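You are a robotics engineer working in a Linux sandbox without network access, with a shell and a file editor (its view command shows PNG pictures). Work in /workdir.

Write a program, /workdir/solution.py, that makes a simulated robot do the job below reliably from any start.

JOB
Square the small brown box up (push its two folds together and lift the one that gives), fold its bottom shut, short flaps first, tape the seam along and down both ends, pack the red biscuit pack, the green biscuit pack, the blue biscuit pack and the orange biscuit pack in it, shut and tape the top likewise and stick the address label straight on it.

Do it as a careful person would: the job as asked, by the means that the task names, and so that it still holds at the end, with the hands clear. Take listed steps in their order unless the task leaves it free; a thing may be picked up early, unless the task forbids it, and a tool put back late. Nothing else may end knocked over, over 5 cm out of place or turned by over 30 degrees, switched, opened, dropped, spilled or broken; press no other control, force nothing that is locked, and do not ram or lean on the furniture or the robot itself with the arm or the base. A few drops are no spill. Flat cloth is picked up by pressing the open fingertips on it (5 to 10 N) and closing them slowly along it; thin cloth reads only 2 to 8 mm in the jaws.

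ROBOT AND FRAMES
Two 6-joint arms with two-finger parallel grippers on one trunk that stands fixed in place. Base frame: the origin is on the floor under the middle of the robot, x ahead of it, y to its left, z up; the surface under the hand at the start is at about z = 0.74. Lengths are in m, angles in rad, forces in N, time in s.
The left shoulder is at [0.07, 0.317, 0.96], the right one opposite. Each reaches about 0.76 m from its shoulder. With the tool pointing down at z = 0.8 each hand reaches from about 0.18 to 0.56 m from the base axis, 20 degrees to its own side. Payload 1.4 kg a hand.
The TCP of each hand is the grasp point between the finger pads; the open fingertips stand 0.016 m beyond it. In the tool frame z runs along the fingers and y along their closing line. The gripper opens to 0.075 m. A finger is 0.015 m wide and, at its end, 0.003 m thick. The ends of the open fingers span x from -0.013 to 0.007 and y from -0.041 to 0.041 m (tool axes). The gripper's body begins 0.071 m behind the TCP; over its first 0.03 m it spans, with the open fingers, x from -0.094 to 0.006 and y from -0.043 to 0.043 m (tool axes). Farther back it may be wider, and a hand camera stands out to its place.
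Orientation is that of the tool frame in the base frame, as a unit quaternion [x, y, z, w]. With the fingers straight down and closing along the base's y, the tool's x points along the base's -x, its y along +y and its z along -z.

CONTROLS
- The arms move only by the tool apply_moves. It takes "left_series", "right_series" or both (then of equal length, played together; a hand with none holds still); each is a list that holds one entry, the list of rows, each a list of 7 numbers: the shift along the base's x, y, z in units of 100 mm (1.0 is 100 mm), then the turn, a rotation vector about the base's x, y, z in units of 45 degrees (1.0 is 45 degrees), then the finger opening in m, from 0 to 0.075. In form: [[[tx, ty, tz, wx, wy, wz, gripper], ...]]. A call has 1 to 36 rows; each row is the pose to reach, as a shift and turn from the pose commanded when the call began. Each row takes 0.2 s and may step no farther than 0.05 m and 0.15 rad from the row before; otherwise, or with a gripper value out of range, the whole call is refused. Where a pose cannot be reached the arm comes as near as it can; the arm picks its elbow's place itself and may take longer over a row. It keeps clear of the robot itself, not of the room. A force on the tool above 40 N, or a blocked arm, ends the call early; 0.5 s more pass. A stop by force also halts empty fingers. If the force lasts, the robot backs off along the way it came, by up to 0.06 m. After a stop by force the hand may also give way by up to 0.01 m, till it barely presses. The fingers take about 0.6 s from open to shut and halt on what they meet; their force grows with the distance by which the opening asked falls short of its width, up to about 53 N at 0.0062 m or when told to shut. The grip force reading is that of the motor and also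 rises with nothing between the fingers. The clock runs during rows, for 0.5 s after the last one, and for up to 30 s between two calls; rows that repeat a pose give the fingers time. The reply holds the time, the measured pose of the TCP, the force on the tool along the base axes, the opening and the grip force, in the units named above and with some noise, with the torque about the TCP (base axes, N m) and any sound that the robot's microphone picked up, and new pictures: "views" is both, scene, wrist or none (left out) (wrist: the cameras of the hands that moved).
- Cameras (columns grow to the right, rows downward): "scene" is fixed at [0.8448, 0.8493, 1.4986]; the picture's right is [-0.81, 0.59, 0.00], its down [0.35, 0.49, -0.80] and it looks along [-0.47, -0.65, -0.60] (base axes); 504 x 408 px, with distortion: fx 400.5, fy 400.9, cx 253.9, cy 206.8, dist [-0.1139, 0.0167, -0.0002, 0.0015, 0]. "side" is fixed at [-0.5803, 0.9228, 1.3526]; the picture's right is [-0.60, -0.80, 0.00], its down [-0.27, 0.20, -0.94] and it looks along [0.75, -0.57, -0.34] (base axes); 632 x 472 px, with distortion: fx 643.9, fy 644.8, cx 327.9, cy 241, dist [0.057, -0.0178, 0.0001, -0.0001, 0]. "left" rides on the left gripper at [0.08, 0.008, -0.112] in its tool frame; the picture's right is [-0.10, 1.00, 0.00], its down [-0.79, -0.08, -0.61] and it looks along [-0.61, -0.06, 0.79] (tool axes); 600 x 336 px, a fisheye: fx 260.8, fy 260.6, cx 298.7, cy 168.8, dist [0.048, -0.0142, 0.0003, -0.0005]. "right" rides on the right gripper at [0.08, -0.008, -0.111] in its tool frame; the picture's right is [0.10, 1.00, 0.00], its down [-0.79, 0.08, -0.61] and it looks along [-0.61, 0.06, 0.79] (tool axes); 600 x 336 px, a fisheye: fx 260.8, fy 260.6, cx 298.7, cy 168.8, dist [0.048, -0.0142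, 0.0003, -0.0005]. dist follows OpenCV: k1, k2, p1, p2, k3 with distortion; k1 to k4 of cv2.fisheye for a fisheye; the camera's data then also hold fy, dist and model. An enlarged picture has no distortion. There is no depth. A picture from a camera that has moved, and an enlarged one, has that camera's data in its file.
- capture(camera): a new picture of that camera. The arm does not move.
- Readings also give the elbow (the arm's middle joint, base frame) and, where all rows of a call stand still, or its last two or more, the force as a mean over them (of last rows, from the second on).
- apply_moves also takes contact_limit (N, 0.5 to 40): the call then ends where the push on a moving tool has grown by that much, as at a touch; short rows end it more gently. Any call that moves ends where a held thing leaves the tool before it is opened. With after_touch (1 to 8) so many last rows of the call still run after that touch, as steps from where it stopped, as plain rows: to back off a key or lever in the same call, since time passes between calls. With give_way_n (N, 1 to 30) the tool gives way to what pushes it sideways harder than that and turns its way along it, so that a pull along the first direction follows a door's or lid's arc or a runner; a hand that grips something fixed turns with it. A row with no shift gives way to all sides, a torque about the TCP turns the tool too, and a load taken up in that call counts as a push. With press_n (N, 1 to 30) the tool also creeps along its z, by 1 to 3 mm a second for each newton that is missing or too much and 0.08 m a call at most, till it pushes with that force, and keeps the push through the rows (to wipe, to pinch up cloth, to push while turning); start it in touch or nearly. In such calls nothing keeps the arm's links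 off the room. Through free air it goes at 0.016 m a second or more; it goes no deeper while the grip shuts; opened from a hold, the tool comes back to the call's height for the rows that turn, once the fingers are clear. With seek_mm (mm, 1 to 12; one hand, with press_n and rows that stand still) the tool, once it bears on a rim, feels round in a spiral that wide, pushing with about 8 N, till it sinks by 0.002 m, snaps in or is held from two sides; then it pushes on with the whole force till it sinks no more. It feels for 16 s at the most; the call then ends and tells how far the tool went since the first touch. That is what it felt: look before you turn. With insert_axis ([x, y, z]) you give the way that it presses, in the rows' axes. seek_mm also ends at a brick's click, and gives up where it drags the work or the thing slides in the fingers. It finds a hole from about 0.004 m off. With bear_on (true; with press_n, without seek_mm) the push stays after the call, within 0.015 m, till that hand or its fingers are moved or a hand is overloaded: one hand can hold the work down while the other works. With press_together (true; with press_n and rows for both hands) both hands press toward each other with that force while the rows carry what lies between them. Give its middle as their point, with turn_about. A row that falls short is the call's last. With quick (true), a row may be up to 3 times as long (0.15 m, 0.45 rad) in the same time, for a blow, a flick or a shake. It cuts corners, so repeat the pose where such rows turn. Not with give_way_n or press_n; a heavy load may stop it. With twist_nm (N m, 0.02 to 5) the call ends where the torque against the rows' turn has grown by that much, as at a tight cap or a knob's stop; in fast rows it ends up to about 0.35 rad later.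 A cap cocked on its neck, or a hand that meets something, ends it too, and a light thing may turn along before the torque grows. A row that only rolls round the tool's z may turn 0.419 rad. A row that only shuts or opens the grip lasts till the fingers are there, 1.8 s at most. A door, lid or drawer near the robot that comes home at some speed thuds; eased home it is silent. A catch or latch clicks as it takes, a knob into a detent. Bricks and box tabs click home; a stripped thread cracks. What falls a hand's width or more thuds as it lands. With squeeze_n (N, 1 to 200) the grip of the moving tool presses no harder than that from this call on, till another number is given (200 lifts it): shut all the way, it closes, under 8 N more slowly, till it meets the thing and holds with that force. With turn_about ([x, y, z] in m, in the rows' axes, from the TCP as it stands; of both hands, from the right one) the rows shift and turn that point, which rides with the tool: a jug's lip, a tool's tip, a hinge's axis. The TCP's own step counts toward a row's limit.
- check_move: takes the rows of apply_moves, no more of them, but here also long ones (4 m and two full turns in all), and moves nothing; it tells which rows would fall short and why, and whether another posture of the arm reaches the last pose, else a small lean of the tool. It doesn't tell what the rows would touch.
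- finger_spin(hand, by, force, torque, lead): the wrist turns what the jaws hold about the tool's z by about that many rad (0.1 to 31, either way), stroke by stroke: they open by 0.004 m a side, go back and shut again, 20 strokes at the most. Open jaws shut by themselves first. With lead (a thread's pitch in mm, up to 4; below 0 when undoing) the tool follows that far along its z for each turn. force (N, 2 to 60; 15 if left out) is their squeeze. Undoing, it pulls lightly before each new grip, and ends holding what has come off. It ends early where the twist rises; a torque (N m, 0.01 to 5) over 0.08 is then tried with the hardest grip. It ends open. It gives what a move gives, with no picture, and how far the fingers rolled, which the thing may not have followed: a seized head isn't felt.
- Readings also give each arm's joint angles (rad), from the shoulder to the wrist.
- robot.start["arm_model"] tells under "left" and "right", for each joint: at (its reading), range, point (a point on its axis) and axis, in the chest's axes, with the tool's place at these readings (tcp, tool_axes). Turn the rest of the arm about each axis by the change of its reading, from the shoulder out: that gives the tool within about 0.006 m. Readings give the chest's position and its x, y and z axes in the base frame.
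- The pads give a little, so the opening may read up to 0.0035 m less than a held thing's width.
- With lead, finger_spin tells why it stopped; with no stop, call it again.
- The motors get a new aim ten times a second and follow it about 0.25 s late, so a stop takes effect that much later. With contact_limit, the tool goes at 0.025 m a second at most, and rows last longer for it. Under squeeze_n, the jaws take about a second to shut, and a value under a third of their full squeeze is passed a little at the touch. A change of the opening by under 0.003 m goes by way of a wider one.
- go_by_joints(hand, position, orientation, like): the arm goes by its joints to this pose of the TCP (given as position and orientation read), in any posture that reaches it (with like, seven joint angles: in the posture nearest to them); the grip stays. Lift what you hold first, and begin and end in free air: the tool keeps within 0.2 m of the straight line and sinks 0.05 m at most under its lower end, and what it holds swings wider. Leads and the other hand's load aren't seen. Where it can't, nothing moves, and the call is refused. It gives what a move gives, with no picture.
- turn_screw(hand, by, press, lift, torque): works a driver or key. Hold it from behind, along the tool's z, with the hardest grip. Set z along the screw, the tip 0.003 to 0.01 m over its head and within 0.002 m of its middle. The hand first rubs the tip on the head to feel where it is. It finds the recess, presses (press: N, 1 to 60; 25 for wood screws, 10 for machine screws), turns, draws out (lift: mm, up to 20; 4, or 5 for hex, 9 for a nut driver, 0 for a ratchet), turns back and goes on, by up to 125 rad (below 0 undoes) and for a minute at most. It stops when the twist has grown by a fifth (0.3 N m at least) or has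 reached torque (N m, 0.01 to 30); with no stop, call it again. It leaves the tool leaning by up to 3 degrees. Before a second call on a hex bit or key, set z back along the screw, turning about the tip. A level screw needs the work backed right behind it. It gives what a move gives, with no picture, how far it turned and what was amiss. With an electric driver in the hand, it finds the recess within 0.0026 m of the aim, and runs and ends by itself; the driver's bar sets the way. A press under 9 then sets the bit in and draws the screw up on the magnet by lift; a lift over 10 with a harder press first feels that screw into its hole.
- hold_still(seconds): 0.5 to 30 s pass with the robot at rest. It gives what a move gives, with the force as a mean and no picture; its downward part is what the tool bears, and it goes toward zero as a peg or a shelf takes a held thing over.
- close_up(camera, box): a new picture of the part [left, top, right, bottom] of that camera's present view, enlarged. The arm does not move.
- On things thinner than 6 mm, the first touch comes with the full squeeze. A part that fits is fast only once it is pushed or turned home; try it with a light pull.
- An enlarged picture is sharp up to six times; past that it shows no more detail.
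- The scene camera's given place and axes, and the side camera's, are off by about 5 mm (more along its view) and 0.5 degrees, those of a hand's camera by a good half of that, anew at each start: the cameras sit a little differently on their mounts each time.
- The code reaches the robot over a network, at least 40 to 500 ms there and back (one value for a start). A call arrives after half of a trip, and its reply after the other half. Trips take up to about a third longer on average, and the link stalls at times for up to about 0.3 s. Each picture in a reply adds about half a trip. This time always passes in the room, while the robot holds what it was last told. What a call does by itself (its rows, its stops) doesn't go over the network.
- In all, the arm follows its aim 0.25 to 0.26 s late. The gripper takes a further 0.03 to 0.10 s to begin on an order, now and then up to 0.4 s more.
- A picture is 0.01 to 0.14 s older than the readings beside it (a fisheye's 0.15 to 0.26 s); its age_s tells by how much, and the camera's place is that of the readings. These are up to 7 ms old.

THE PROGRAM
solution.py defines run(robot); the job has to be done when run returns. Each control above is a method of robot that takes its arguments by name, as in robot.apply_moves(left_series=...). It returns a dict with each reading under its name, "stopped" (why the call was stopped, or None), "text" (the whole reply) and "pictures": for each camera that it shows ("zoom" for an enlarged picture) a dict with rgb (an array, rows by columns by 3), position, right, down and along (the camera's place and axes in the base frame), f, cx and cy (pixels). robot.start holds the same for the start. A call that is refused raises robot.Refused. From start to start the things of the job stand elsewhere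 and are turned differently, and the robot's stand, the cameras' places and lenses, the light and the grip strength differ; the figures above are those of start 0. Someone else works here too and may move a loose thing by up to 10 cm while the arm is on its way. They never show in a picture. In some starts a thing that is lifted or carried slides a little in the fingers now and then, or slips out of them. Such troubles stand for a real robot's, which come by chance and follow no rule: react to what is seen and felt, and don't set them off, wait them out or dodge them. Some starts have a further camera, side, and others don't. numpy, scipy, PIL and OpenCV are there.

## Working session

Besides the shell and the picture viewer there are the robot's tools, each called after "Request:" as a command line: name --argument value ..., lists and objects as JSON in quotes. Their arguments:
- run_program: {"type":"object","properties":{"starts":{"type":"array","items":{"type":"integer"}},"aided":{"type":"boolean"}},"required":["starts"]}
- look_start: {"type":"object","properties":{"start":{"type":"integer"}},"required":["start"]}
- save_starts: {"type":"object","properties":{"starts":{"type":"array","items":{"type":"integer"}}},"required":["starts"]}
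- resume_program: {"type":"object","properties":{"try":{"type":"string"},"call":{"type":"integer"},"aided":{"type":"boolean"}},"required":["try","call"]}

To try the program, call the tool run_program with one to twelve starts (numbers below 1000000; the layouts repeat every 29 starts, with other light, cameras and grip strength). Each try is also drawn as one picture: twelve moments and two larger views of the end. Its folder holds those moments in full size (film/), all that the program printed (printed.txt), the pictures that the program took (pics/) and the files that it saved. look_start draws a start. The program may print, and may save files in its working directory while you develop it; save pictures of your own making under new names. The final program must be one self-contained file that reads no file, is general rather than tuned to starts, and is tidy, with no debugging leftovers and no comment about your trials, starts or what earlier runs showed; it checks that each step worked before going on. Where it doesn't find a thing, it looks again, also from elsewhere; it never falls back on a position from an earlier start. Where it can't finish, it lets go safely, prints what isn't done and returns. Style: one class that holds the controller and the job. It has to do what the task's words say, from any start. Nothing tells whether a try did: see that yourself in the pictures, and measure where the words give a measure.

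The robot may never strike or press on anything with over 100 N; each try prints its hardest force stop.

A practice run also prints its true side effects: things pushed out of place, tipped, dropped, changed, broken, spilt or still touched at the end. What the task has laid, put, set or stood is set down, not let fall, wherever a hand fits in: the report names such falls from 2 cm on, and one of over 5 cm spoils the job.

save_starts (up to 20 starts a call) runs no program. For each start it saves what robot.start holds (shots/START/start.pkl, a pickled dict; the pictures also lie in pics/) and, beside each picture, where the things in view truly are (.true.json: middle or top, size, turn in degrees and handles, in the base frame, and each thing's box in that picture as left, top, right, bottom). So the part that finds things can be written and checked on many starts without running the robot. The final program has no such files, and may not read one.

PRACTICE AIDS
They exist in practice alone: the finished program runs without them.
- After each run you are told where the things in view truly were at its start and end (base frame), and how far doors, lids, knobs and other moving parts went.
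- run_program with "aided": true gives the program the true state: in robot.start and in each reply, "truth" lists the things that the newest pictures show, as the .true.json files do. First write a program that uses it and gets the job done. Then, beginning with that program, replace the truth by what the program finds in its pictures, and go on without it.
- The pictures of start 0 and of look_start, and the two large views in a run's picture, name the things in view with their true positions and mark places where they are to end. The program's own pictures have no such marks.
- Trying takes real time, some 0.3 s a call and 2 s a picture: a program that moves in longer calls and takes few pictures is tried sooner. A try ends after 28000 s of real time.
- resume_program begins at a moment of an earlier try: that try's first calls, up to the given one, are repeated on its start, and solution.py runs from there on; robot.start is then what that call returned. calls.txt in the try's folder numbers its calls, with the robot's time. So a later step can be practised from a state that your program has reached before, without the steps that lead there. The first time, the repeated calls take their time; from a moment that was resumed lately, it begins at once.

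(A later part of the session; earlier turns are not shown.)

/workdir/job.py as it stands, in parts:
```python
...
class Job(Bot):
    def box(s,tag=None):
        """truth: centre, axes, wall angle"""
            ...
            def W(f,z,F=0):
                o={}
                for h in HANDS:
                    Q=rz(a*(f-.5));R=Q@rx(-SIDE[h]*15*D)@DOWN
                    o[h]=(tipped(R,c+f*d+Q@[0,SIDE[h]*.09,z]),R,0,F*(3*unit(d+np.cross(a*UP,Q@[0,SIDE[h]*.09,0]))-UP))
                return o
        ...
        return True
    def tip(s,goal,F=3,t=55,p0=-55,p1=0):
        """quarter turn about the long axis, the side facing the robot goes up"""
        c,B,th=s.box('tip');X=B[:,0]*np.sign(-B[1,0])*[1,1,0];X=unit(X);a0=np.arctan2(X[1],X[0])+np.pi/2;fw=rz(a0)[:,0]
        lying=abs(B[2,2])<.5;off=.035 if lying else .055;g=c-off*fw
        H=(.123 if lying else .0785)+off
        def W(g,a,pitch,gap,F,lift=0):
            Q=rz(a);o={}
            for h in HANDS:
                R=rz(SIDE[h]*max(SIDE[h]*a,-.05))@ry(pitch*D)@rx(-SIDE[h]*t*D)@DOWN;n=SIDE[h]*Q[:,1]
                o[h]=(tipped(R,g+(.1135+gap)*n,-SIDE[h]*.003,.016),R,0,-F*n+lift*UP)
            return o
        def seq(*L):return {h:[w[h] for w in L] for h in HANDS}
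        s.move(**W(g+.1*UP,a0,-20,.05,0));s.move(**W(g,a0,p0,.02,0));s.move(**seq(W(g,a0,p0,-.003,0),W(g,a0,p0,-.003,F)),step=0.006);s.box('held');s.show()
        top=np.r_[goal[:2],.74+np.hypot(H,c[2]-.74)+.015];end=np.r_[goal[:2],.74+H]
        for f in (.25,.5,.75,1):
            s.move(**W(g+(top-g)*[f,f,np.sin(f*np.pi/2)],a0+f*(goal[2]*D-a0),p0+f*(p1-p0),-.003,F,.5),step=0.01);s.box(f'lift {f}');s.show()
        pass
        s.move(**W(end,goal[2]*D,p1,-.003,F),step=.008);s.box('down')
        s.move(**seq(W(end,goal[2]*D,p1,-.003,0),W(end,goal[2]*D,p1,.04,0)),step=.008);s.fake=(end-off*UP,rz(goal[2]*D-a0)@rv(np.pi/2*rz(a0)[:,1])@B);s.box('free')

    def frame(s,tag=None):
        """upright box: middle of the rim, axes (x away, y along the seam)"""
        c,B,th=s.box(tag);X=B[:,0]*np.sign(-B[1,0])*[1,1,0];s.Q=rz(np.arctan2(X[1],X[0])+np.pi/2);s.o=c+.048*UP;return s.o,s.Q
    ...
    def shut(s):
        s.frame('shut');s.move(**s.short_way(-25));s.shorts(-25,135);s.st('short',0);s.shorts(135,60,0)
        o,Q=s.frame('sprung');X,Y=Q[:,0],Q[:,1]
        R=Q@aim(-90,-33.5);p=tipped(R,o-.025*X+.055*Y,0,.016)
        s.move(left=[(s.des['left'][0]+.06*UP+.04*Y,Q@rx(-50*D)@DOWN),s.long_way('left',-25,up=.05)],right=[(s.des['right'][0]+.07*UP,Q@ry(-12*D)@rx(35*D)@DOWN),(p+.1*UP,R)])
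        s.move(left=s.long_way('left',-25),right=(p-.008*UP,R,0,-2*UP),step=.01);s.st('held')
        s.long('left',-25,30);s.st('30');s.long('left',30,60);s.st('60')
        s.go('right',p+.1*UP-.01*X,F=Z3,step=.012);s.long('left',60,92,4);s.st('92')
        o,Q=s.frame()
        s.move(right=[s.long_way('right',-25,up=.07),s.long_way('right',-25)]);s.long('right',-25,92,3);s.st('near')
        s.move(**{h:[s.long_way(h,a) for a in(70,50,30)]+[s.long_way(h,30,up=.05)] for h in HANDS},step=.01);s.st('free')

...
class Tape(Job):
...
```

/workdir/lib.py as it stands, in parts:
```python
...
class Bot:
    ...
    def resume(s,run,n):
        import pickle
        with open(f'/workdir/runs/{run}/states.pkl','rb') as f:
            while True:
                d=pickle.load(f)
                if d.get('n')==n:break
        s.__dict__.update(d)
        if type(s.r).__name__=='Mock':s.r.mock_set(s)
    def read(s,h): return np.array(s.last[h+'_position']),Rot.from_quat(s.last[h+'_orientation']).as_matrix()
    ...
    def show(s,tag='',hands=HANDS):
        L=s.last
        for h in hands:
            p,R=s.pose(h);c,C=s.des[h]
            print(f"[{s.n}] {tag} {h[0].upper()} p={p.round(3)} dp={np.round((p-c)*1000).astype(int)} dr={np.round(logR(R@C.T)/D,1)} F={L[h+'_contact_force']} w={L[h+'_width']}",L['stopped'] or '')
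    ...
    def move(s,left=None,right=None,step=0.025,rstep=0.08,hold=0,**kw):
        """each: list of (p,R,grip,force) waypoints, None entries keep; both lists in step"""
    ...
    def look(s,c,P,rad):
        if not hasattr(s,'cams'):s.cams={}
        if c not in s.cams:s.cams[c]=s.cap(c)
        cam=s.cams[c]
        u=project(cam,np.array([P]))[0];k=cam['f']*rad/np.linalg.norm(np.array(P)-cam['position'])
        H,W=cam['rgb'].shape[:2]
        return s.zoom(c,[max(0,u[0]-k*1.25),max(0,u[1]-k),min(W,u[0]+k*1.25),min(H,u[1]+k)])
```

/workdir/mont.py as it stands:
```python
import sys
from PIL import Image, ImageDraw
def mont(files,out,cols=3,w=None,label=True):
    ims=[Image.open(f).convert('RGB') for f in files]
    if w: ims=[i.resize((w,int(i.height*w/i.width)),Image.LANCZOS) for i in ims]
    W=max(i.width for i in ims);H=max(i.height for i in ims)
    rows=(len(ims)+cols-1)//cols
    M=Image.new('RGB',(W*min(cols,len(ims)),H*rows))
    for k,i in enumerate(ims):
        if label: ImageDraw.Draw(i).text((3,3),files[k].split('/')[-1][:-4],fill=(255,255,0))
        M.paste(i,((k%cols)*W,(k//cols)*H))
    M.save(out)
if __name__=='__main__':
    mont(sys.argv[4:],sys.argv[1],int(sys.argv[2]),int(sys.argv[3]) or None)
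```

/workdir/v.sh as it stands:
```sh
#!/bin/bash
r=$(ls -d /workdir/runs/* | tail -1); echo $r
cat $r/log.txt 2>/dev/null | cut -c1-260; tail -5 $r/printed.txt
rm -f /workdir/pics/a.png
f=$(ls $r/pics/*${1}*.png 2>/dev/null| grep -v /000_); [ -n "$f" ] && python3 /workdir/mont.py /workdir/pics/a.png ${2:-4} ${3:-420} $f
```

```bash
cd /workdir && ./v.sh zoom 3 450; cat runs/027_start3/log.txt | cut -c1-200; cat runs/027_start3/calls.txt | tail -22 | cut -c1-150; head -12 runs/028_start3/log.txt | cut -c1-200
```

```text
/workdir/runs/031_start3
[40] tip: c=[0.351 0.098 0.818] X=[ 0.02 -1.    0.  ] Z=[-1.   -0.02 -0.  ] th=84.1 Bb=0 Bt=0 Lb=0 Lt=1 Rb=0 Rt=0
[44] held: c=[0.358 0.094 0.818] X=[ 0.02 -1.   -0.  ] Z=[-1.   -0.02  0.  ] th=81.5 Bb=0 Bt=0 Fb=0 Lb=0 Lt=1 Rb=0 Rt=0
[44]  L p=[0.304 0.226 0.816] dp=[-4  4 -6] dr=[0.8 1.  1.3] F=[-1.8, 7.8, 1.4] w=0.0 
[44]  R p=[ 0.323 -0.034  0.822] dp=[10 -6  0] dr=[-0.2 -0.3 -2.6] F=[-1.7, -9.3, 3.1] w=0.0 
[46] lift 0.25: c=[0.378 0.08  0.85 ] X=[ 0.08 -1.    0.02] Z=[-0.96 -0.08  0.26] th=84.7 Bb=0 Fb=0 Lb=0 Lt=1 Rb=0 Rt=0
[46]  L p=[0.323 0.208 0.868] dp=[6 6 1] dr=[ 1.1 -1.6  1. ] F=[-1.0, 5.6, -4.7] w=0.0 
[46]  R p=[ 0.354 -0.05   0.867] dp=[11 -4  1] dr=[-1.  -2.2 -2.4] F=[0.6, -3.5, -5.2] w=0.0 
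[48] lift 0.5: c=[0.392 0.076 0.869] X=[ 0.35 -0.92  0.18] Z=[-0.9  -0.28  0.33] th=60.5 Bb=0 Fb=0 Lb=0 Lt=1 Rb=0 Rt=0
[48]  L p=[0.325 0.178 0.908] dp=[ 1 -3  4] dr=[-0.5 -1.  -0.3] F=[-0.9, 2.3, -4.5] w=0.0 
[48]  R p=[ 0.374 -0.06   0.906] dp=[1 4 2] dr=[ 0.6 -1.7  0.6] F=[-5.7, -1.3, 0.4] w=0.0 
[50] lift 0.75: c=[0.402 0.061 0.882] X=[ 0.49 -0.86  0.14] Z=[-0.77 -0.35  0.54] th=58.5 Bb=0 Fb=0 Lb=0 Lt=1 Rb=0 Rt=0
[50]  L p=[0.335 0.157 0.93 ] dp=[ 1 -2  1] dr=[-0.8 -0.5 -0.7] F=[-5.7, 1.9, -0.3] w=0.0 
[50]  R p=[ 0.402 -0.077  0.932] dp=[0 4 3] dr=[ 0.6 -1.3  0.8] F=[-6.7, -0.3, -1.0] w=0.0 
[52] lift 1: c=[0.41  0.048 0.876] X=[ 0.66 -0.75  0.  ] Z=[-0.49 -0.43  0.75] th=57.1 Bb=0 Fb=0 Lb=0 Lt=1 Rb=2 Rt=0
[52]  L p=[0.344 0.133 0.941] dp=[ 1 -3  3] dr=[-0.7 -0.6 -0.4] F=[-6.8, 1.4, -1.1] w=0.0 
[52]  R p=[ 0.43  -0.094  0.939] dp=[-3  3  1] dr=[ 0.6 -0.2  0.6] F=[-9.3, -1.2, -1.6] w=0.0 
[54] down: c=[0.411 0.046 0.865] X=[ 0.7  -0.71 -0.  ] Z=[-0.55 -0.54  0.64] th=51.7 Bb=0 Fb=0 Ft=3 Lb=0 Lt=0 Rb=2
[56] free: c=[0.376 0.048 0.814] X=[ 0.81 -0.59 -0.  ] Z=[-0.59 -0.81 -0.  ] th=70.2 Bb=0 Bt=0 Ft=1 Lb=0 Lt=0 Rb=1
[57] shut: c=[0.376 0.048 0.814] X=[ 0.81 -0.59 -0.  ] Z=[-0.59 -0.81 -0.  ] th=70.2 Bb=0 Bt=0 Ft=1 Lb=0 Lt=0 Rb=1
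  !! margin right -0.847 [ 22.  79.  13. 117.  52. -47.]
  !! margin right -0.847 [ 22.  79.  13. 118.  51. -46.]
[61] short: c=[0.303 0.103 0.781] X=[ 0.79 -0.61  0.  ] Z=[-0.61 -0.79  0.  ] th=30.19999999999999 Bb=0 Bt=0 Fb=0 Lb=2 Rb=1 Rt=0
[61]  L p=[0.294 0.078 0.842] dp=[-6  6 -4] dr=[1.8 1.4 0.6] F=[-4.6, 4.9, -0.7] w=0.0 
[61]  R p=[ 0.429 -0.023  0.838] dp=[ 7 -5 -8] dr=[-0.9 -0.8 -0.7] F=[9.9, 5.9, -0.3] w=0.0 
  !! margin right -0.254 [ 30.  74.  13. 102.  60. -27.]
[63] sprung: c=[0.302 0.108 0.784] X=[ 0.84 -0.54 -0.  ] Z=[-0.54 -0.84  0.  ] th=32.0 Bb=0 Bt=0 Fb=0 Lb=2 Rb=1 Rt=0
  !! margin right -0.386 [ 30.  65.  13. 109.  57. -33.]
[67] held: c=[0.305 0.107 0.776] X=[ 0.84 -0.54  0.  ] Z=[-0.54 -0.84 -0.  ] th=25.0 Bb=0 Bt=0 Fb=0 Ft=1 Lb=1 Lt=0
[67]  L p=[0.314 0.221 0.879] dp=[-4  0 -3] dr=[-0.1  0.4 -0.6] F=[0.6, -1.8, 4.1] w=0.0 
[67]  R p=[0.245 0.111 0.831] dp=[-5 -1 -6] dr=[-0.4  0.5 -0.5] F=[0.6, -0.3, 3.2] w=0.0 
[72] 30: c=[0.305 0.107 0.775] X=[ 0.84 -0.54  0.  ] Z=[-0.54 -0.84 -0.  ] th=24.8 Bb=0 Bt=0 Fb=0 Ft=1 Lb=1 Lt=0
[72]  L p=[0.285 0.182 0.884] dp=[-8 -2 -5] dr=[-0.6  1.7 -0.8] F=[4.3, 2.9, 2.0] w=0.0 
[72]  R p=[0.245 0.111 0.831] dp=[-5 -1 -6] dr=[-0.4  0.5 -0.5] F=[1.0, -0.2, 3.3] w=0.0 
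  !! margin left -0.011 [ 12. -28. 176. -14.  73.  79.]
[76] 60: c=[0.305 0.107 0.775] X=[ 0.84 -0.54 -0.  ] Z=[-0.54 -0.84 -0.  ] th=24.6 Bb=0 Bt=0 Fb=0 Ft=1 Lb=1 Lt=0
[76]  L p=[0.277 0.166 0.864] dp=[-5  1 -7] dr=[ 0.5  2.9 -0.3] F=[0.3, 3.1, 3.1] w=0.0 
[76]  R p=[0.245 0.111 0.83 ] dp=[-4 -1 -6] dr=[-0.3  0.5 -0.5] F=[-0.1, -0.5, 3.7] w=0.0 
  !! margin left -0.102 [ 16. -14. 181. -31.  77.  81.]
[81] 92: c=[0.302 0.108 0.783] X=[ 0.84 -0.53 -0.  ] Z=[-0.53 -0.84  0.  ] th=31.69999999999999 Bb=0 Bt=0 Ft=1 Lb=2 Lt=0 Rt=0
[81]  L p=[0.294 0.156 0.85 ] dp=[18 -1  6] dr=[1.5 0.7 1. ] F=[-0.6, 2.9, 3.0] w=0.0 
[81]  R p=[0.243 0.101 0.943] dp=[-2 -2 -2] dr=[-0.5  0.8  0.1] F=[-1.3, -0.3, -3.4] w=0.0 
[87] near: c=[0.307 0.106 0.772] X=[ 0.85 -0.53  0.  ] Z=[-0.53 -0.85  0.  ] th=21.80000000000001 Bb=0 Bt=0 Fb=0 Ft=1 Lt=0 Rb=1
[87]  L p=[0.297 0.156 0.852] dp=[21 -1  9] dr=[ 1.6 -0.5  1.4] F=[1.1, 2.3, 2.8] w=0.0 
[87]  R p=[0.309 0.042 0.824] dp=[ -7 -12 -18] dr=[-3.2  2.5 -1.4] F=[1.3, -1.2, 3.6] w=0.0 
  !! margin left -0.04 [ 15. -20. 177. -25.  74.  79.]
[91] free: c=[0.302 0.109 0.783] X=[ 0.85 -0.53 -0.  ] Z=[-0.53 -0.85  0.  ] th=31.599999999999994 Bb=0 Bt=0 Ft=1 Lb=1 Lt=0 Rb=1
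[91]  L p=[0.294 0.184 0.943] dp=[0 0 5] dr=[-0.1 -1.4 -0.8] F=[0.8, -3.3, -4.2] w=0.0 
[91]  R p=[0.298 0.027 0.935] dp=[ 0  1 -1] dr=[ 0.3 -0.5  0.7] F=[-0.6, 1.0, -3.6] w=0.0 
[3] blank: c=[0.418 0.061 0.746] X=[-0.01 -1.    0.  ] Z=[-1.    0.01  0.  ] th=2.0 Bb=0 Bt=0 Fb=0 Lb=0 Lt=0
[6] slid L p=[0.355 0.129 0.766] dp=[1 0 7] dr=[-0.9 -0.1  0.7] F=[6.5, 1.9, 6.0] w=0.0 
[6] slid R p=[ 0.358 -0.053  0.77 ] dp=[ 2  6 12] dr=[ 2.2  0.5 -0.7] F=[7.7, 0.2, 6.8] w=0.0 
[8] blank: c=[0.355 0.036 0.746] X=[ 0. -1.  0.] Z=[-1. -0.  0.] th=2.0 Bb=0 Bt=0 Fb=0 Ft=0 Lb=0 Lt=0
[9] flat: c=[0.355 0.036 0.746] X=[ 0. -1.  0.] Z=[-1. -0.  0.] th=2.0 Bb=0 Bt=0 Fb=0 Ft=0 Lb=0 Lt=0
[11] down L p=[0.352 0.24  0.753] dp=[-3 -1  7] dr=[-0.9  0.7 -0.1] F=[1.0, 1.9, 10.2] w=0.0 
[11] down R p=[ 0.353 -0.149  0.763] dp=[-3  0  7] dr=[0.1 0.4 0.5] F=[-2.0, -0.5, 11.0] w=0.0503 
[12] felt L p=[0.352 0.24  0.753] dp=[-3 -1  7] dr=[-1.3  0.6  0.1] F=[0.1, 2.1, 9.9] w=0.0 
[12] felt R p=[ 0.355 -0.121  0.762] dp=[  0 -22   6] dr=[-4.6  0.3 -0.9] F=[-4.9, -9.2, 7.8] w=0.0505 
[13] felt: c=[0.355 0.043 0.747] X=[ 0.01 -1.   -0.04] Z=[-1.   -0.01  0.  ] th=2.0 Bb=0 Bt=0 Fb=0 Ft=0 Lb=0 Lt=0
[15] down2 L p=[0.351 0.24  0.753] dp=[-3 -2  7] dr=[-1.6  0.6 -0. ] F=[0.0, 1.7, 10.0] w=0.0 
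[15] down2 R p=[ 0.352 -0.145  0.761] dp=[-3  1 11] dr=[1.2 0.5 0.6] F=[-2.9, -1.9, 11.3] w=0.0148 
[16] in L p=[0.352 0.24  0.753] dp=[-3 -1  7] dr=[-1.6  0.5  0.1] F=[0.3, 1.8, 10.7] w=0.0 
[16] in R p=[ 0.352 -0.139  0.762] dp=[ -3 -18  12] dr=[-3.2  1.7 -0.9] F=[-6.4, -10.4, 13.7] w=0.0144 
[17] sq L p=[0.351 0.238 0.753] dp=[-1 -2  0] dr=[-2.1  0.3  0.2] F=[4.3, 10.4, 10.5] w=0.0 
[17] sq R p=[ 0.353 -0.138  0.764] dp=[1 2 1] dr=[-2.1  1.  -1. ] F=[4.0, -7.7, 9.3] w=0.015 
[19] 10: c=[0.356 0.044 0.757] X=[ 0.02 -1.    0.02] Z=[-1.   -0.02  0.  ] th=2.0 Bb=0 Bt=0 Fb=0 Ft=0 Lb=0 Lt=0
[21] 14: c=[0.356 0.044 0.759] X=[ 0.02 -1.    0.03] Z=[-1.   -0.02  0.  ] th=2.0 Bb=0 Bt=0 Fb=0 Ft=0 Lb=0 Lt=0
[23] 18: c=[0.356 0.044 0.759] X=[ 0.02 -1.    0.03] Z=[-1.   -0.02  0.  ] th=2.0 Bb=0 Bt=0 Fb=0 Ft=0 Lb=0 Lt=0
[25] 22: c=[0.356 0.044 0.759] X=[ 0.02 -1.   -0.03] Z=[-1.   -0.02  0.  ] th=10.6 Bb=0 Bt=0 Fb=0 Ft=0 Lb=0 Lt=0
[25] open L p=[0.35  0.235 0.754] dp=[-2 -5  1] dr=[-2.6  0.3 -0. ] F=[2.7, 20.7, 10.7] w=0.0 
[25] open R p=[ 0.357 -0.133  0.789] dp=[4 7 2] dr=[-0.4 -0.7 -0.7] F=[-0.2, -18.3, -3.2] w=0.0163 
[27] up: c=[0.354 0.118 0.824] X=[ 0.01 -1.   -0.05] Z=[-1.   -0.01  0.  ] th=93.8 Bb=0 Bt=0 Fb=0 Ft=0 Lb=0 Lt=4
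[27]  L p=[0.351 0.239 0.753] dp=[-1 -1  0] dr=[-1.9 -0.   0.3] F=[2.7, 5.6, 7.8] w=0.0 
[27]  R p=[0.354 0.003 0.915] dp=[ 1 -4  7] dr=[ 0.3  0.7 -0.2] F=[-5.2, -10.2, 6.1] w=0.0148 
[31] left off: c=[0.355 0.124 0.819] X=[ 0.01 -1.    0.  ] Z=[-1.   -0.01 -0.  ] th=95.4 Bb=0 Bt=0 Fb=0 Ft=0 Lb=0 Lt=1
[33] over: c=[0.36  0.208 0.797] X=[ 0.02 -1.    0.  ] Z=[-1.   -0.02  0.  ] th=135.0 Bb=0 Bt=0 Fb=0 Ft=0 Lb=0 Lt=1 Rb=0
[33]  L p=[0.349 0.408 0.924] dp=[-2  0  1] dr=[-0.1  0.5 -0.6] F=[-5.9, -4.7, -1.9] w=0.0 
[33]  R p=[0.357 0.141 0.873] dp=[ 5  6 28] dr=[ 4.2 -0.4  0.8] F=[-6.0, -8.1, 9.2] w=0.0143 
[36] back: c=[0.351 0.118 0.818] X=[ 0.02 -1.    0.  ] Z=[-1.   -0.02 -0.  ] th=99.6 Bb=0 Bt=0 Fb=0 Ft=0 Rb=0
[38] rest: c=[0.351 0.098 0.818] X=[ 0.02 -1.    0.  ] Z=[-1.   -0.02 -0.  ] th=84.1 Bb=0 Bt=0 Lb=0 Lt=1 Rb=0
18 25.9 s apply_moves
19 26.1 s capture
20 27.4 s apply_moves
21 27.5 s capture
22 28.8 s apply_moves
23 29.0 s capture
24 30.3 s apply_moves
25 30.4 s capture
26 36.4 s apply_moves
27 36.7 s capture
28 36.8 s capture
29 37.0 s close_up
30 41.1 s apply_moves
31 41.2 s capture
32 45.0 s apply_moves
33 45.1 s capture
34 45.3 s close_up
35 49.0 s apply_moves
36 49.1 s capture
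37 51.6 s apply_moves
38 51.8 s capture
39 51.9 s close_up
[40] tip: c=[0.351 0.098 0.818] X=[ 0.02 -1.    0.  ] Z=[-1.   -0.02 -0.  ] th=84.1 Bb=0 Bt=0 Fb=0 Ft=0 Lb=0 Lt=1
[44] held: c=[0.358 0.095 0.818] X=[ 0.02 -1.    0.  ] Z=[-1.   -0.02 -0.  ] th=82.2 Bb=0 Bt=0 Fb=0 Ft=0 Lb=0 Lt=1
[44]  L p=[0.308 0.227 0.821] dp=[-1  4 -2] dr=[ 1.3 -0.1  1.3] F=[0.9, 9.3, -4.1] w=0.0 
[44]  R p=[ 0.322 -0.033  0.823] dp=[ 9 -5  0] dr=[-0.1 -0.4 -2.4] F=[-2.1, -9.1, 2.9] w=0.0 
[46] lift 0.25: c=[0.382 0.08  0.849] X=[-0.02 -1.   -0.  ] Z=[-0.96  0.01  0.27] th=84.3 Bb=0 Bt=0 Fb=0 Ft=0 Lb=0 Lt=1 Rb=0
[46]  L p=[0.34  0.213 0.866] dp=[ 4  7 -1] dr=[ 1.5 -0.3  1.2] F=[-0.6, 5.8, -4.3] w=0.0 
[46]  R p=[ 0.345 -0.049  0.864] dp=[ 5 -4 -4] dr=[-1.   0.2 -2. ] F=[0.2, -3.7, -5.9] w=0.0 
[48] lift 0.5: c=[0.405 0.063 0.875] X=[ 0.01 -1.    0.02] Z=[-0.84  0.    0.55] th=85.3 Bb=0 Bt=0 Fb=0 Ft=0 Lb=0 Lt=1 Rb=0
[48]  L p=[0.367 0.194 0.902] dp=[ 3  5 -2] dr=[ 1.5 -0.8  0.7] F=[-6.2, 4.1, 0.1] w=0.0 
[48]  R p=[ 0.376 -0.067  0.902] dp=[10 -5 -3] dr=[-1.8 -2.4 -1.8] F=[-5.4, -4.7, 0.2] w=0.0 
[50] lift 0.75: c=[0.421 0.046 0.89 ] X=[ 0.02 -1.    0.03] Z=[-0.59  0.02  0.81] th=85.3 Bb=0 Bt=0 Fb=0 Lb=0 Lt=1 Rb=0
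[50]  L p=[0.393 0.176 0.926] dp=[ 0  4 -3] dr=[ 1.1 -0.1  0.5] F=[-7.0, 4.2, 0.4] w=0.0 
```

View /workdir/runs/031_start3/film.png

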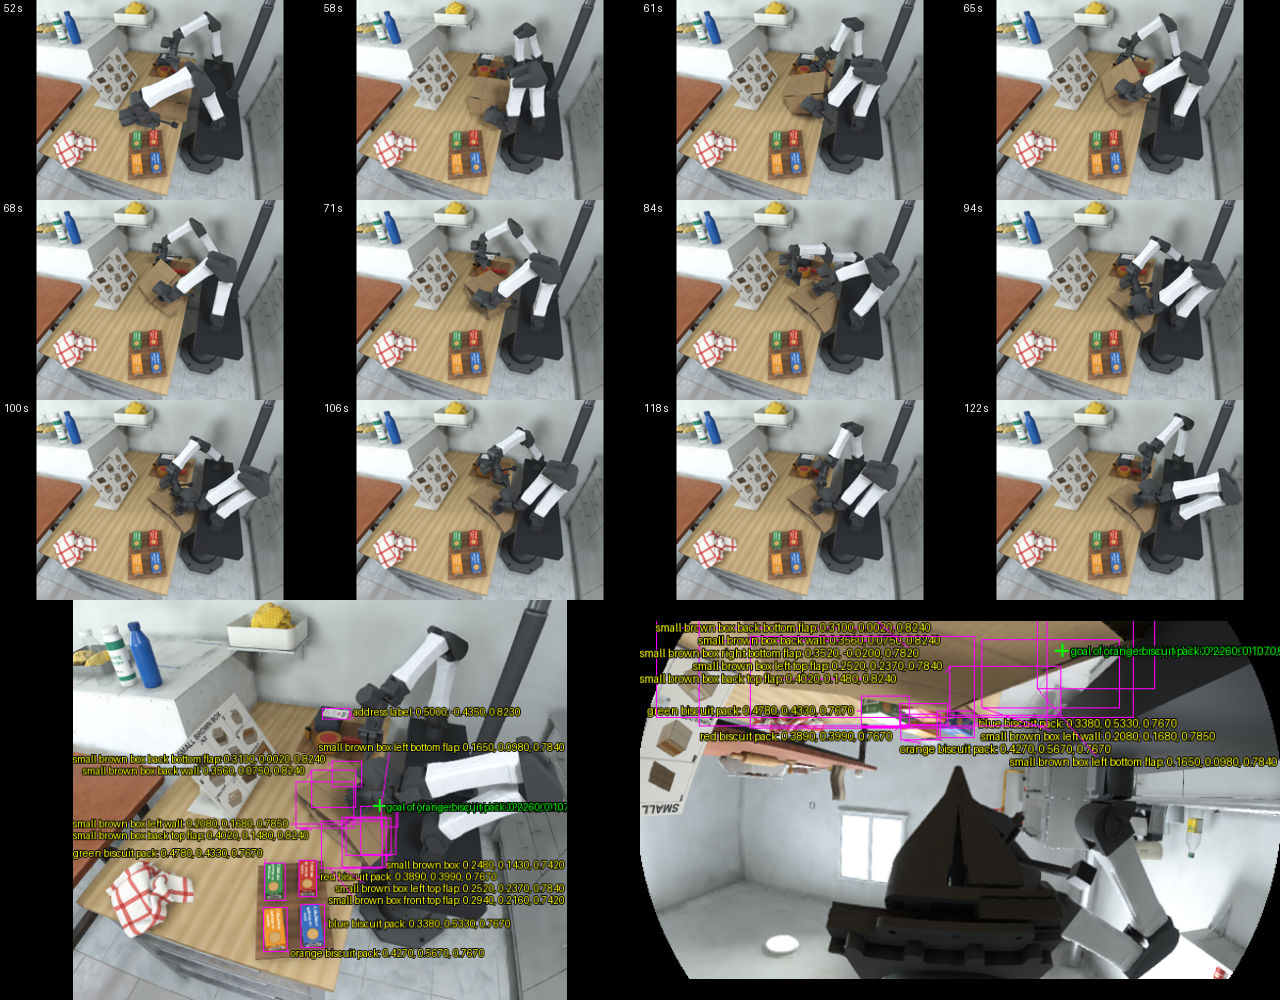

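```bash
cd /workdir && python3 - <<'E'
import re
s=open('job.py').read()
s=s.replace("""        for f in (.25,.5,.75,1):
            s.move(**W(g+(top-g)*[f,f,np.sin(f*np.pi/2)],a0+f*(goal[2]*D-a0),p0+f*(p1-p0),-.003,F,.5),step=0.01);s.box(f'lift {f}');s.show()
        pass
""","""        for f in getattr(s,'fs',(.25,.5,.75,1)):
            s.move(**W(g+(top-g)*[f,f,np.sin(f*np.pi/2)],a0+f*(goal[2]*D-a0),p0+f*(p1-p0),-.003,F,.5),step=0.01);s.box(f'lift {f}');s.show()
            if hasattr(s,'fs'):s.look('side',s.B[0],.25);s.look('scene',s.B[0],.25)
        if hasattr(s,'fs'):return
""")
open('job.py','w').write(s)
E
cat > solution.py <<'E'
import sys,os
sys.path.insert(0,'/workdir')
from job import *
def run(robot):
    s=Tape(robot,3);s.resume('027_start3',39);s.fs=(.25,.37,.5)
    s.tip([.39,.02,22])
E
python3 mock.py 3
```

```text
mock ok, time 10
```

Request:
resume_program --try "027_start3" --call 39 --aided true

```text
start 3: the program ran to its end; ended at 65 s after 19 calls; force stops 0; side effects: order carton right is still touched; order carton left is still touched; order carton left bottom is still touched; order carton does not stay where it was left; picture: runs/032_start3/film.png
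truly, at the start (base frame, m): small brown box middle [0.419, 0.136, 0.742], turned -91.0 degrees; red biscuit pack middle [0.389, 0.399, 0.767], turned 106.0 degrees; small brown box inside top [0.376, 0.136, 0.818], turned -91.0 degrees; green biscuit pack middle [0.478, 0.433, 0.767], turned 109.0 degrees; blue biscuit pack middle [0.338, 0.533, 0.767], turned 112.0 degrees; orange biscuit pack middle [0.427, 0.567, 0.767], turned 115.0 degrees; address label middle [0.5, -0.435, 0.823], turned -90.0 degrees; small brown box back bottom flap middle [0.331, -0.014, 0.751], turned to 0.0 degrees (shut 90.0, open 0.0); small brown box front bottom flap middle [0.332, 0.136, 0.742], turned to 0.1 degrees (shut 90.0, open 0.0); small brown box left bottom flap middle [0.336, 0.171, 0.748], turned to 0.0 degrees (shut 90.0, open 0.0); small brown box back wall middle [0.417, -0.014, 0.751], turned to 178.0 degrees (shut 90.0, open 0.0); small brown box left wall middle [0.419, 0.171, 0.748], turned to 2.0 degrees (shut 90.0, open 0.0); small brown box back top flap middle [0.504, -0.015, 0.751], turned to 0.0 degrees (shut 90.0, open 0.0); small brown box front top flap middle [0.505, 0.135, 0.742], turned to 0.1 degrees (shut 90.0, open 0.0); small brown box left top flap middle [0.501, 0.17, 0.748], turned to 0.0 degrees (shut 90.0, open 0.0); pack board middle [0.408, 0.483, 0.744], turned 21.0 degrees
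truly, at the end (base frame, m): small brown box middle [0.348, 0.067, 0.807], turned -78.0 degrees; red biscuit pack middle [0.389, 0.399, 0.767], turned 106.0 degrees; small brown box inside top [0.349, 0.071, 0.895], turned -78.0 degrees; green biscuit pack middle [0.478, 0.433, 0.767], turned 109.0 degrees; blue biscuit pack middle [0.338, 0.533, 0.767], turned 112.0 degrees; orange biscuit pack middle [0.427, 0.567, 0.767], turned 115.0 degrees; address label middle [0.5, -0.435, 0.823], turned -90.0 degrees; small brown box left bottom flap middle [0.294, 0.159, 0.91], turned to 0.0 degrees (shut 90.0, open 0.0); small brown box right wall middle [0.41, -0.047, 0.878], turned to 78.4 degrees (shut 90.0, open 0.0); small brown box right bottom flap middle [0.339, -0.06, 0.919], turned to 0.0 degrees (shut 90.0, open 0.0); small brown box left wall middle [0.364, 0.172, 0.869], turned to 78.4 degrees (shut 90.0, open 0.0); small brown box right top flap middle [0.48, -0.034, 0.837], turned to 0.0 degrees (shut 90.0, open 0.0); small brown box left top flap middle [0.435, 0.184, 0.828], turned to 1.3 degrees (shut 90.0, open 0.0); small brown box back wall middle [0.426, 0.058, 0.939], turned to 101.6 degrees (shut 90.0, open 0.0); small brown box back bottom flap middle [0.352, 0.045, 0.982], turned to 0.0 degrees (shut 90.0, open 0.0); small brown box front bottom flap middle [0.274, 0.053, 0.85], turned to 0.1 degrees (shut 90.0, open 0.0)
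truly, parts that move: small brown box back bottom flap turns from 90 (shut) to 0 (open) degrees: 0 at the start, 0 to 0 on the way, 0 at the end; small brown box front bottom flap turns from 90 (shut) to 0 (open) degrees: 0.1 at the start, 0.1 to 0.1 on the way, 0.1 at the end; small brown box left bottom flap turns from 90 (shut) to 0 (open) degrees: 0 at the start, 0 to 0 on the way, 0 at the end; small brown box back wall turns from 90 (shut) to 0 (open) degrees: 178 at the start, 95 to 178 on the way, 101.6 at the end; small brown box left wall turns from 90 (shut) to 0 (open) degrees: 2 at the start, 2 to 85 on the way, 78.4 at the end; small brown box back top flap turns from 90 (shut) to 0 (open) degrees: 0 at the start, 0 to 0 on the way, 0 at the end; small brown box front top flap turns from 90 (shut) to 0 (open) degrees: 0.1 at the start, 0.1 to 0.1 on the way, 0.1 at the end; small brown box left top flap turns from 90 (shut) to 0 (open) degrees: 0 at the start, 0 to 1.3 on the way, 1.3 at the end
```

```bash
cd /workdir && ./v.sh zoom 2 600
```

```text
/workdir/runs/032_start3
[40] tip: c=[0.351 0.098 0.818] X=[ 0.02 -1.    0.  ] Z=[-1.   -0.02 -0.  ] th=84.1 Bb=0 Bt=0 Lb=0 Lt=1 Rb=0 Rt=0
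[44] held: c=[0.359 0.093 0.818] X=[ 0.02 -1.    0.  ] Z=[-1.   -0.02  0.  ] th=81.5 Bb=0 Bt=0 Fb=0 Lb=0 Lt=1 Rb=0 Rt=0
[44]  L p=[0.305 0.226 0.816] dp=[-4  4 -6] dr=[0.6 1.1 1.4] F=[-1.8, 8.6, 2.3] w=0.0 
[44]  R p=[ 0.323 -0.035  0.822] dp=[10 -7  0] dr=[-0.4 -0.1 -2.8] F=[-1.9, -9.6, 4.6] w=0.0 
[46] lift 0.25: c=[0.378 0.08  0.849] X=[ 0.08 -1.    0.01] Z=[-0.96 -0.08  0.26] th=85.0 Bb=0 Fb=0 Lb=0 Lt=1 Rb=0 Rt=0
[46]  L p=[0.323 0.208 0.867] dp=[6 6 0] dr=[ 1.2 -1.5  1. ] F=[-0.8, 5.7, -4.9] w=0.0 
[46]  R p=[ 0.354 -0.05   0.867] dp=[11 -4  0] dr=[-1.1 -2.4 -2.5] F=[0.7, -3.4, -5.3] w=0.0 
[52] lift 0.37: c=[0.383 0.071 0.861] X=[ 0.14 -0.99  0.03] Z=[-0.92 -0.12  0.37] th=82.7 Bb=0 Fb=0 Lb=0 Lt=1 Rb=0 Rt=0
[52]  L p=[0.324 0.196 0.886] dp=[3 4 0] dr=[ 0.9 -1.1  0.6] F=[-1.7, 5.2, -4.5] w=0.0 
[52]  R p=[ 0.366 -0.06   0.883] dp=[ 9 -5 -3] dr=[-1.2 -2.3 -1.7] F=[0.7, -2.3, -5.4] w=0.0 
[56] lift 0.5: c=[0.389 0.063 0.874] X=[ 0.21 -0.98  0.05] Z=[-0.85 -0.16  0.51] th=78.4 Bb=0 Fb=0 Lb=0 Lt=1 Rb=0 Rt=0
[56]  L p=[0.327 0.185 0.904] dp=[2 4 0] dr=[ 0.8 -0.7  0.3] F=[-1.4, 5.4, -3.7] w=0.0 
[56]  R p=[ 0.382 -0.069  0.902] dp=[ 9 -4 -2] dr=[-1.1 -2.3 -1.3] F=[-5.1, -3.8, -0.3] w=0.0 
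```

View /workdir/pics/a.png

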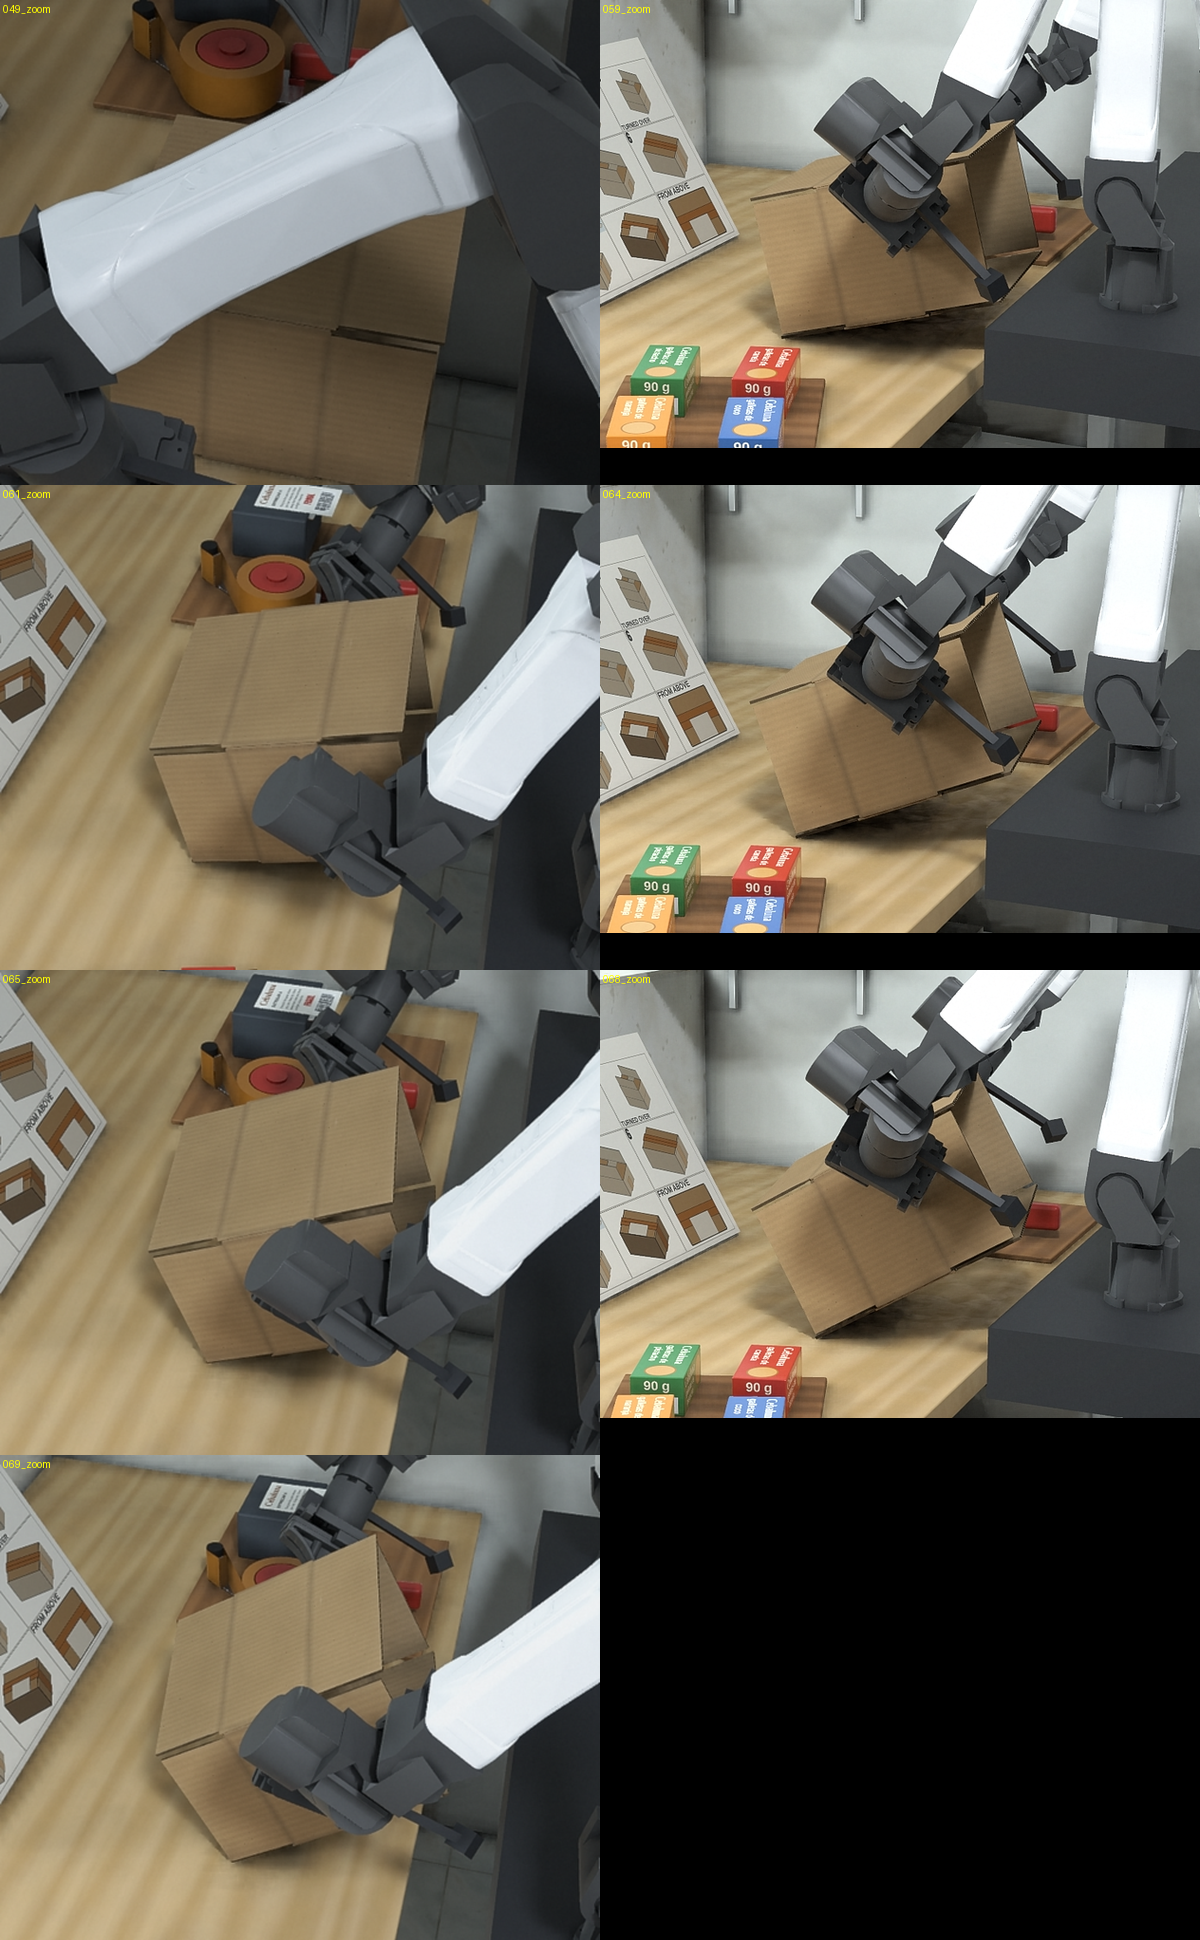

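```bash
cd /workdir && python3 - <<'E'
s=open('job.py').read()
a=s.index("        top=np.r_[goal[:2]");b=s.index("        s.move(**W(end,goal[2]*D,p1,-.003,F),step=.008)")
s=s[:a]+"""        zt=.74+np.hypot(H,c[2]-.74)+.015;up=g+fw*(goal[0]-g[0]);up[2]=zt;top=np.r_[goal[:2],zt];end=np.r_[goal[:2],.74+H]
        for F0 in ((.25,.5),(.75,1)):
            s.move(**seq(*[W(g+(up-g)*[f,f,np.sin(f*np.pi/2)],a0,p0+f*(p1-p0),-.003,F,.5) for f in F0]),step=0.01);s.box(f'lift {F0}')
        s.move(**seq(*[W(up+f*(top-up),a0+f*(goal[2]*D-a0),p1,-.003,F,.5) for f in(.33,.67,1)]),step=.008,rstep=.04);s.box('turned');s.show()
"""+s[b:]
s=s.replace("p0=-55,p1=0","p0=-50,p1=5")
s=s.replace("s.frame('shut');s.move","s.frame('shut');assert abs(s.B[1][2,2])>.95;s.move")
open('job.py','w').write(s)
E
cat > solution.py <<'E'
import sys,os
sys.path.insert(0,'/workdir')
from job import *
def run(robot):
    s=Tape(robot,3);s.resume('027_start3',39)
    s.tip([.39,.02,25])
    s.shut()
E
python3 mock.py 3
```

```text
  !! margin right 0.004 [ 12.  47.  54.  87.  45. -21.] | before: [59] short: c=[0.39  0.02  0.863] X=[ 0.
  !! margin right 0.004 [ 12.  47.  54.  87.  44. -20.] | before: [59] short: c=[0.39  0.02  0.863] X=[ 0.
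mock ok, time 60
```

Request:
resume_program --try "027_start3" --call 39 --aided true

```text
start 3: the program ran to its end; ended at 113 s after 51 calls; force stops 0; side effects: order carton front bottom is still touched; picture: runs/033_start3/film.png
truly, at the start (base frame, m): small brown box middle [0.419, 0.136, 0.742], turned -91.0 degrees; red biscuit pack middle [0.389, 0.399, 0.767], turned 106.0 degrees; small brown box inside top [0.376, 0.136, 0.818], turned -91.0 degrees; green biscuit pack middle [0.478, 0.433, 0.767], turned 109.0 degrees; blue biscuit pack middle [0.338, 0.533, 0.767], turned 112.0 degrees; orange biscuit pack middle [0.427, 0.567, 0.767], turned 115.0 degrees; address label middle [0.5, -0.435, 0.823], turned -90.0 degrees; small brown box back bottom flap middle [0.331, -0.014, 0.751], turned to 0.0 degrees (shut 90.0, open 0.0); small brown box front bottom flap middle [0.332, 0.136, 0.742], turned to 0.1 degrees (shut 90.0, open 0.0); small brown box left bottom flap middle [0.336, 0.171, 0.748], turned to 0.0 degrees (shut 90.0, open 0.0); small brown box back wall middle [0.417, -0.014, 0.751], turned to 178.0 degrees (shut 90.0, open 0.0); small brown box left wall middle [0.419, 0.171, 0.748], turned to 2.0 degrees (shut 90.0, open 0.0); small brown box back top flap middle [0.504, -0.015, 0.751], turned to 0.0 degrees (shut 90.0, open 0.0); small brown box front top flap middle [0.505, 0.135, 0.742], turned to 0.1 degrees (shut 90.0, open 0.0); small brown box left top flap middle [0.501, 0.17, 0.748], turned to 0.0 degrees (shut 90.0, open 0.0); pack board middle [0.408, 0.483, 0.744], turned 21.0 degrees
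truly, at the end (base frame, m): small brown box middle [0.456, 0.143, 0.864], turned -172.0 degrees; red biscuit pack middle [0.389, 0.399, 0.767], turned 106.0 degrees; small brown box inside top [0.466, 0.069, 0.909], turned -172.0 degrees; green biscuit pack middle [0.478, 0.433, 0.767], turned 109.0 degrees; blue biscuit pack middle [0.338, 0.533, 0.767], turned 112.0 degrees; orange biscuit pack middle [0.427, 0.567, 0.767], turned 115.0 degrees; address label middle [0.5, -0.435, 0.823], turned -90.0 degrees; small brown box right bottom flap middle [0.357, 0.056, 0.95], turned to 1.0 degrees (shut 90.0, open 0.0); small brown box right wall middle [0.357, 0.052, 0.867], turned to 90.8 degrees (shut 90.0, open 0.0); small brown box front bottom flap middle [0.455, 0.148, 0.95], turned to -1.6 degrees (shut 90.0, open 0.0); small brown box back bottom flap middle [0.479, -0.005, 0.957], turned to -0.9 degrees (shut 90.0, open 0.0); small brown box back wall middle [0.479, -0.008, 0.871], turned to 89.2 degrees (shut 90.0, open 0.0); small brown box right top flap middle [0.357, 0.048, 0.785], turned to 0.0 degrees (shut 90.0, open 0.0); small brown box back top flap middle [0.48, -0.012, 0.785], turned to 0.5 degrees (shut 90.0, open 0.0); small brown box left bottom flap middle [0.577, 0.087, 0.95], turned to 1.2 degrees (shut 90.0, open 0.0); small brown box front top flap middle [0.457, 0.138, 0.778], turned to 1.5 degrees (shut 90.0, open 0.0)
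truly, parts that move: small brown box back bottom flap turns from 90 (shut) to 0 (open) degrees: 0 at the start, -5.7 to 0 on the way, -0.9 at the end; small brown box front bottom flap turns from 90 (shut) to 0 (open) degrees: 0.1 at the start, -1.6 to 0.1 on the way, -1.6 at the end; small brown box left bottom flap turns from 90 (shut) to 0 (open) degrees: 0 at the start, 0 to 10 on the way, 1.2 at the end; small brown box back wall turns from 90 (shut) to 0 (open) degrees: 178 at the start, 45 to 178 on the way, 89.2 at the end; small brown box left wall turns from 90 (shut) to 0 (open) degrees: 2 at the start, 2 to 135 on the way, 94.4 at the end; small brown box back top flap turns from 90 (shut) to 0 (open) degrees: 0 at the start, 0 to 1.2 on the way, 0.5 at the end; small brown box front top flap turns from 90 (shut) to 0 (open) degrees: 0.1 at the start, 0.1 to 1.6 on the way, 1.5 at the end; small brown box left top flap turns from 90 (shut) to 0 (open) degrees: 0 at the start, -0.6 to 1.3 on the way, -0.6 at the end
```

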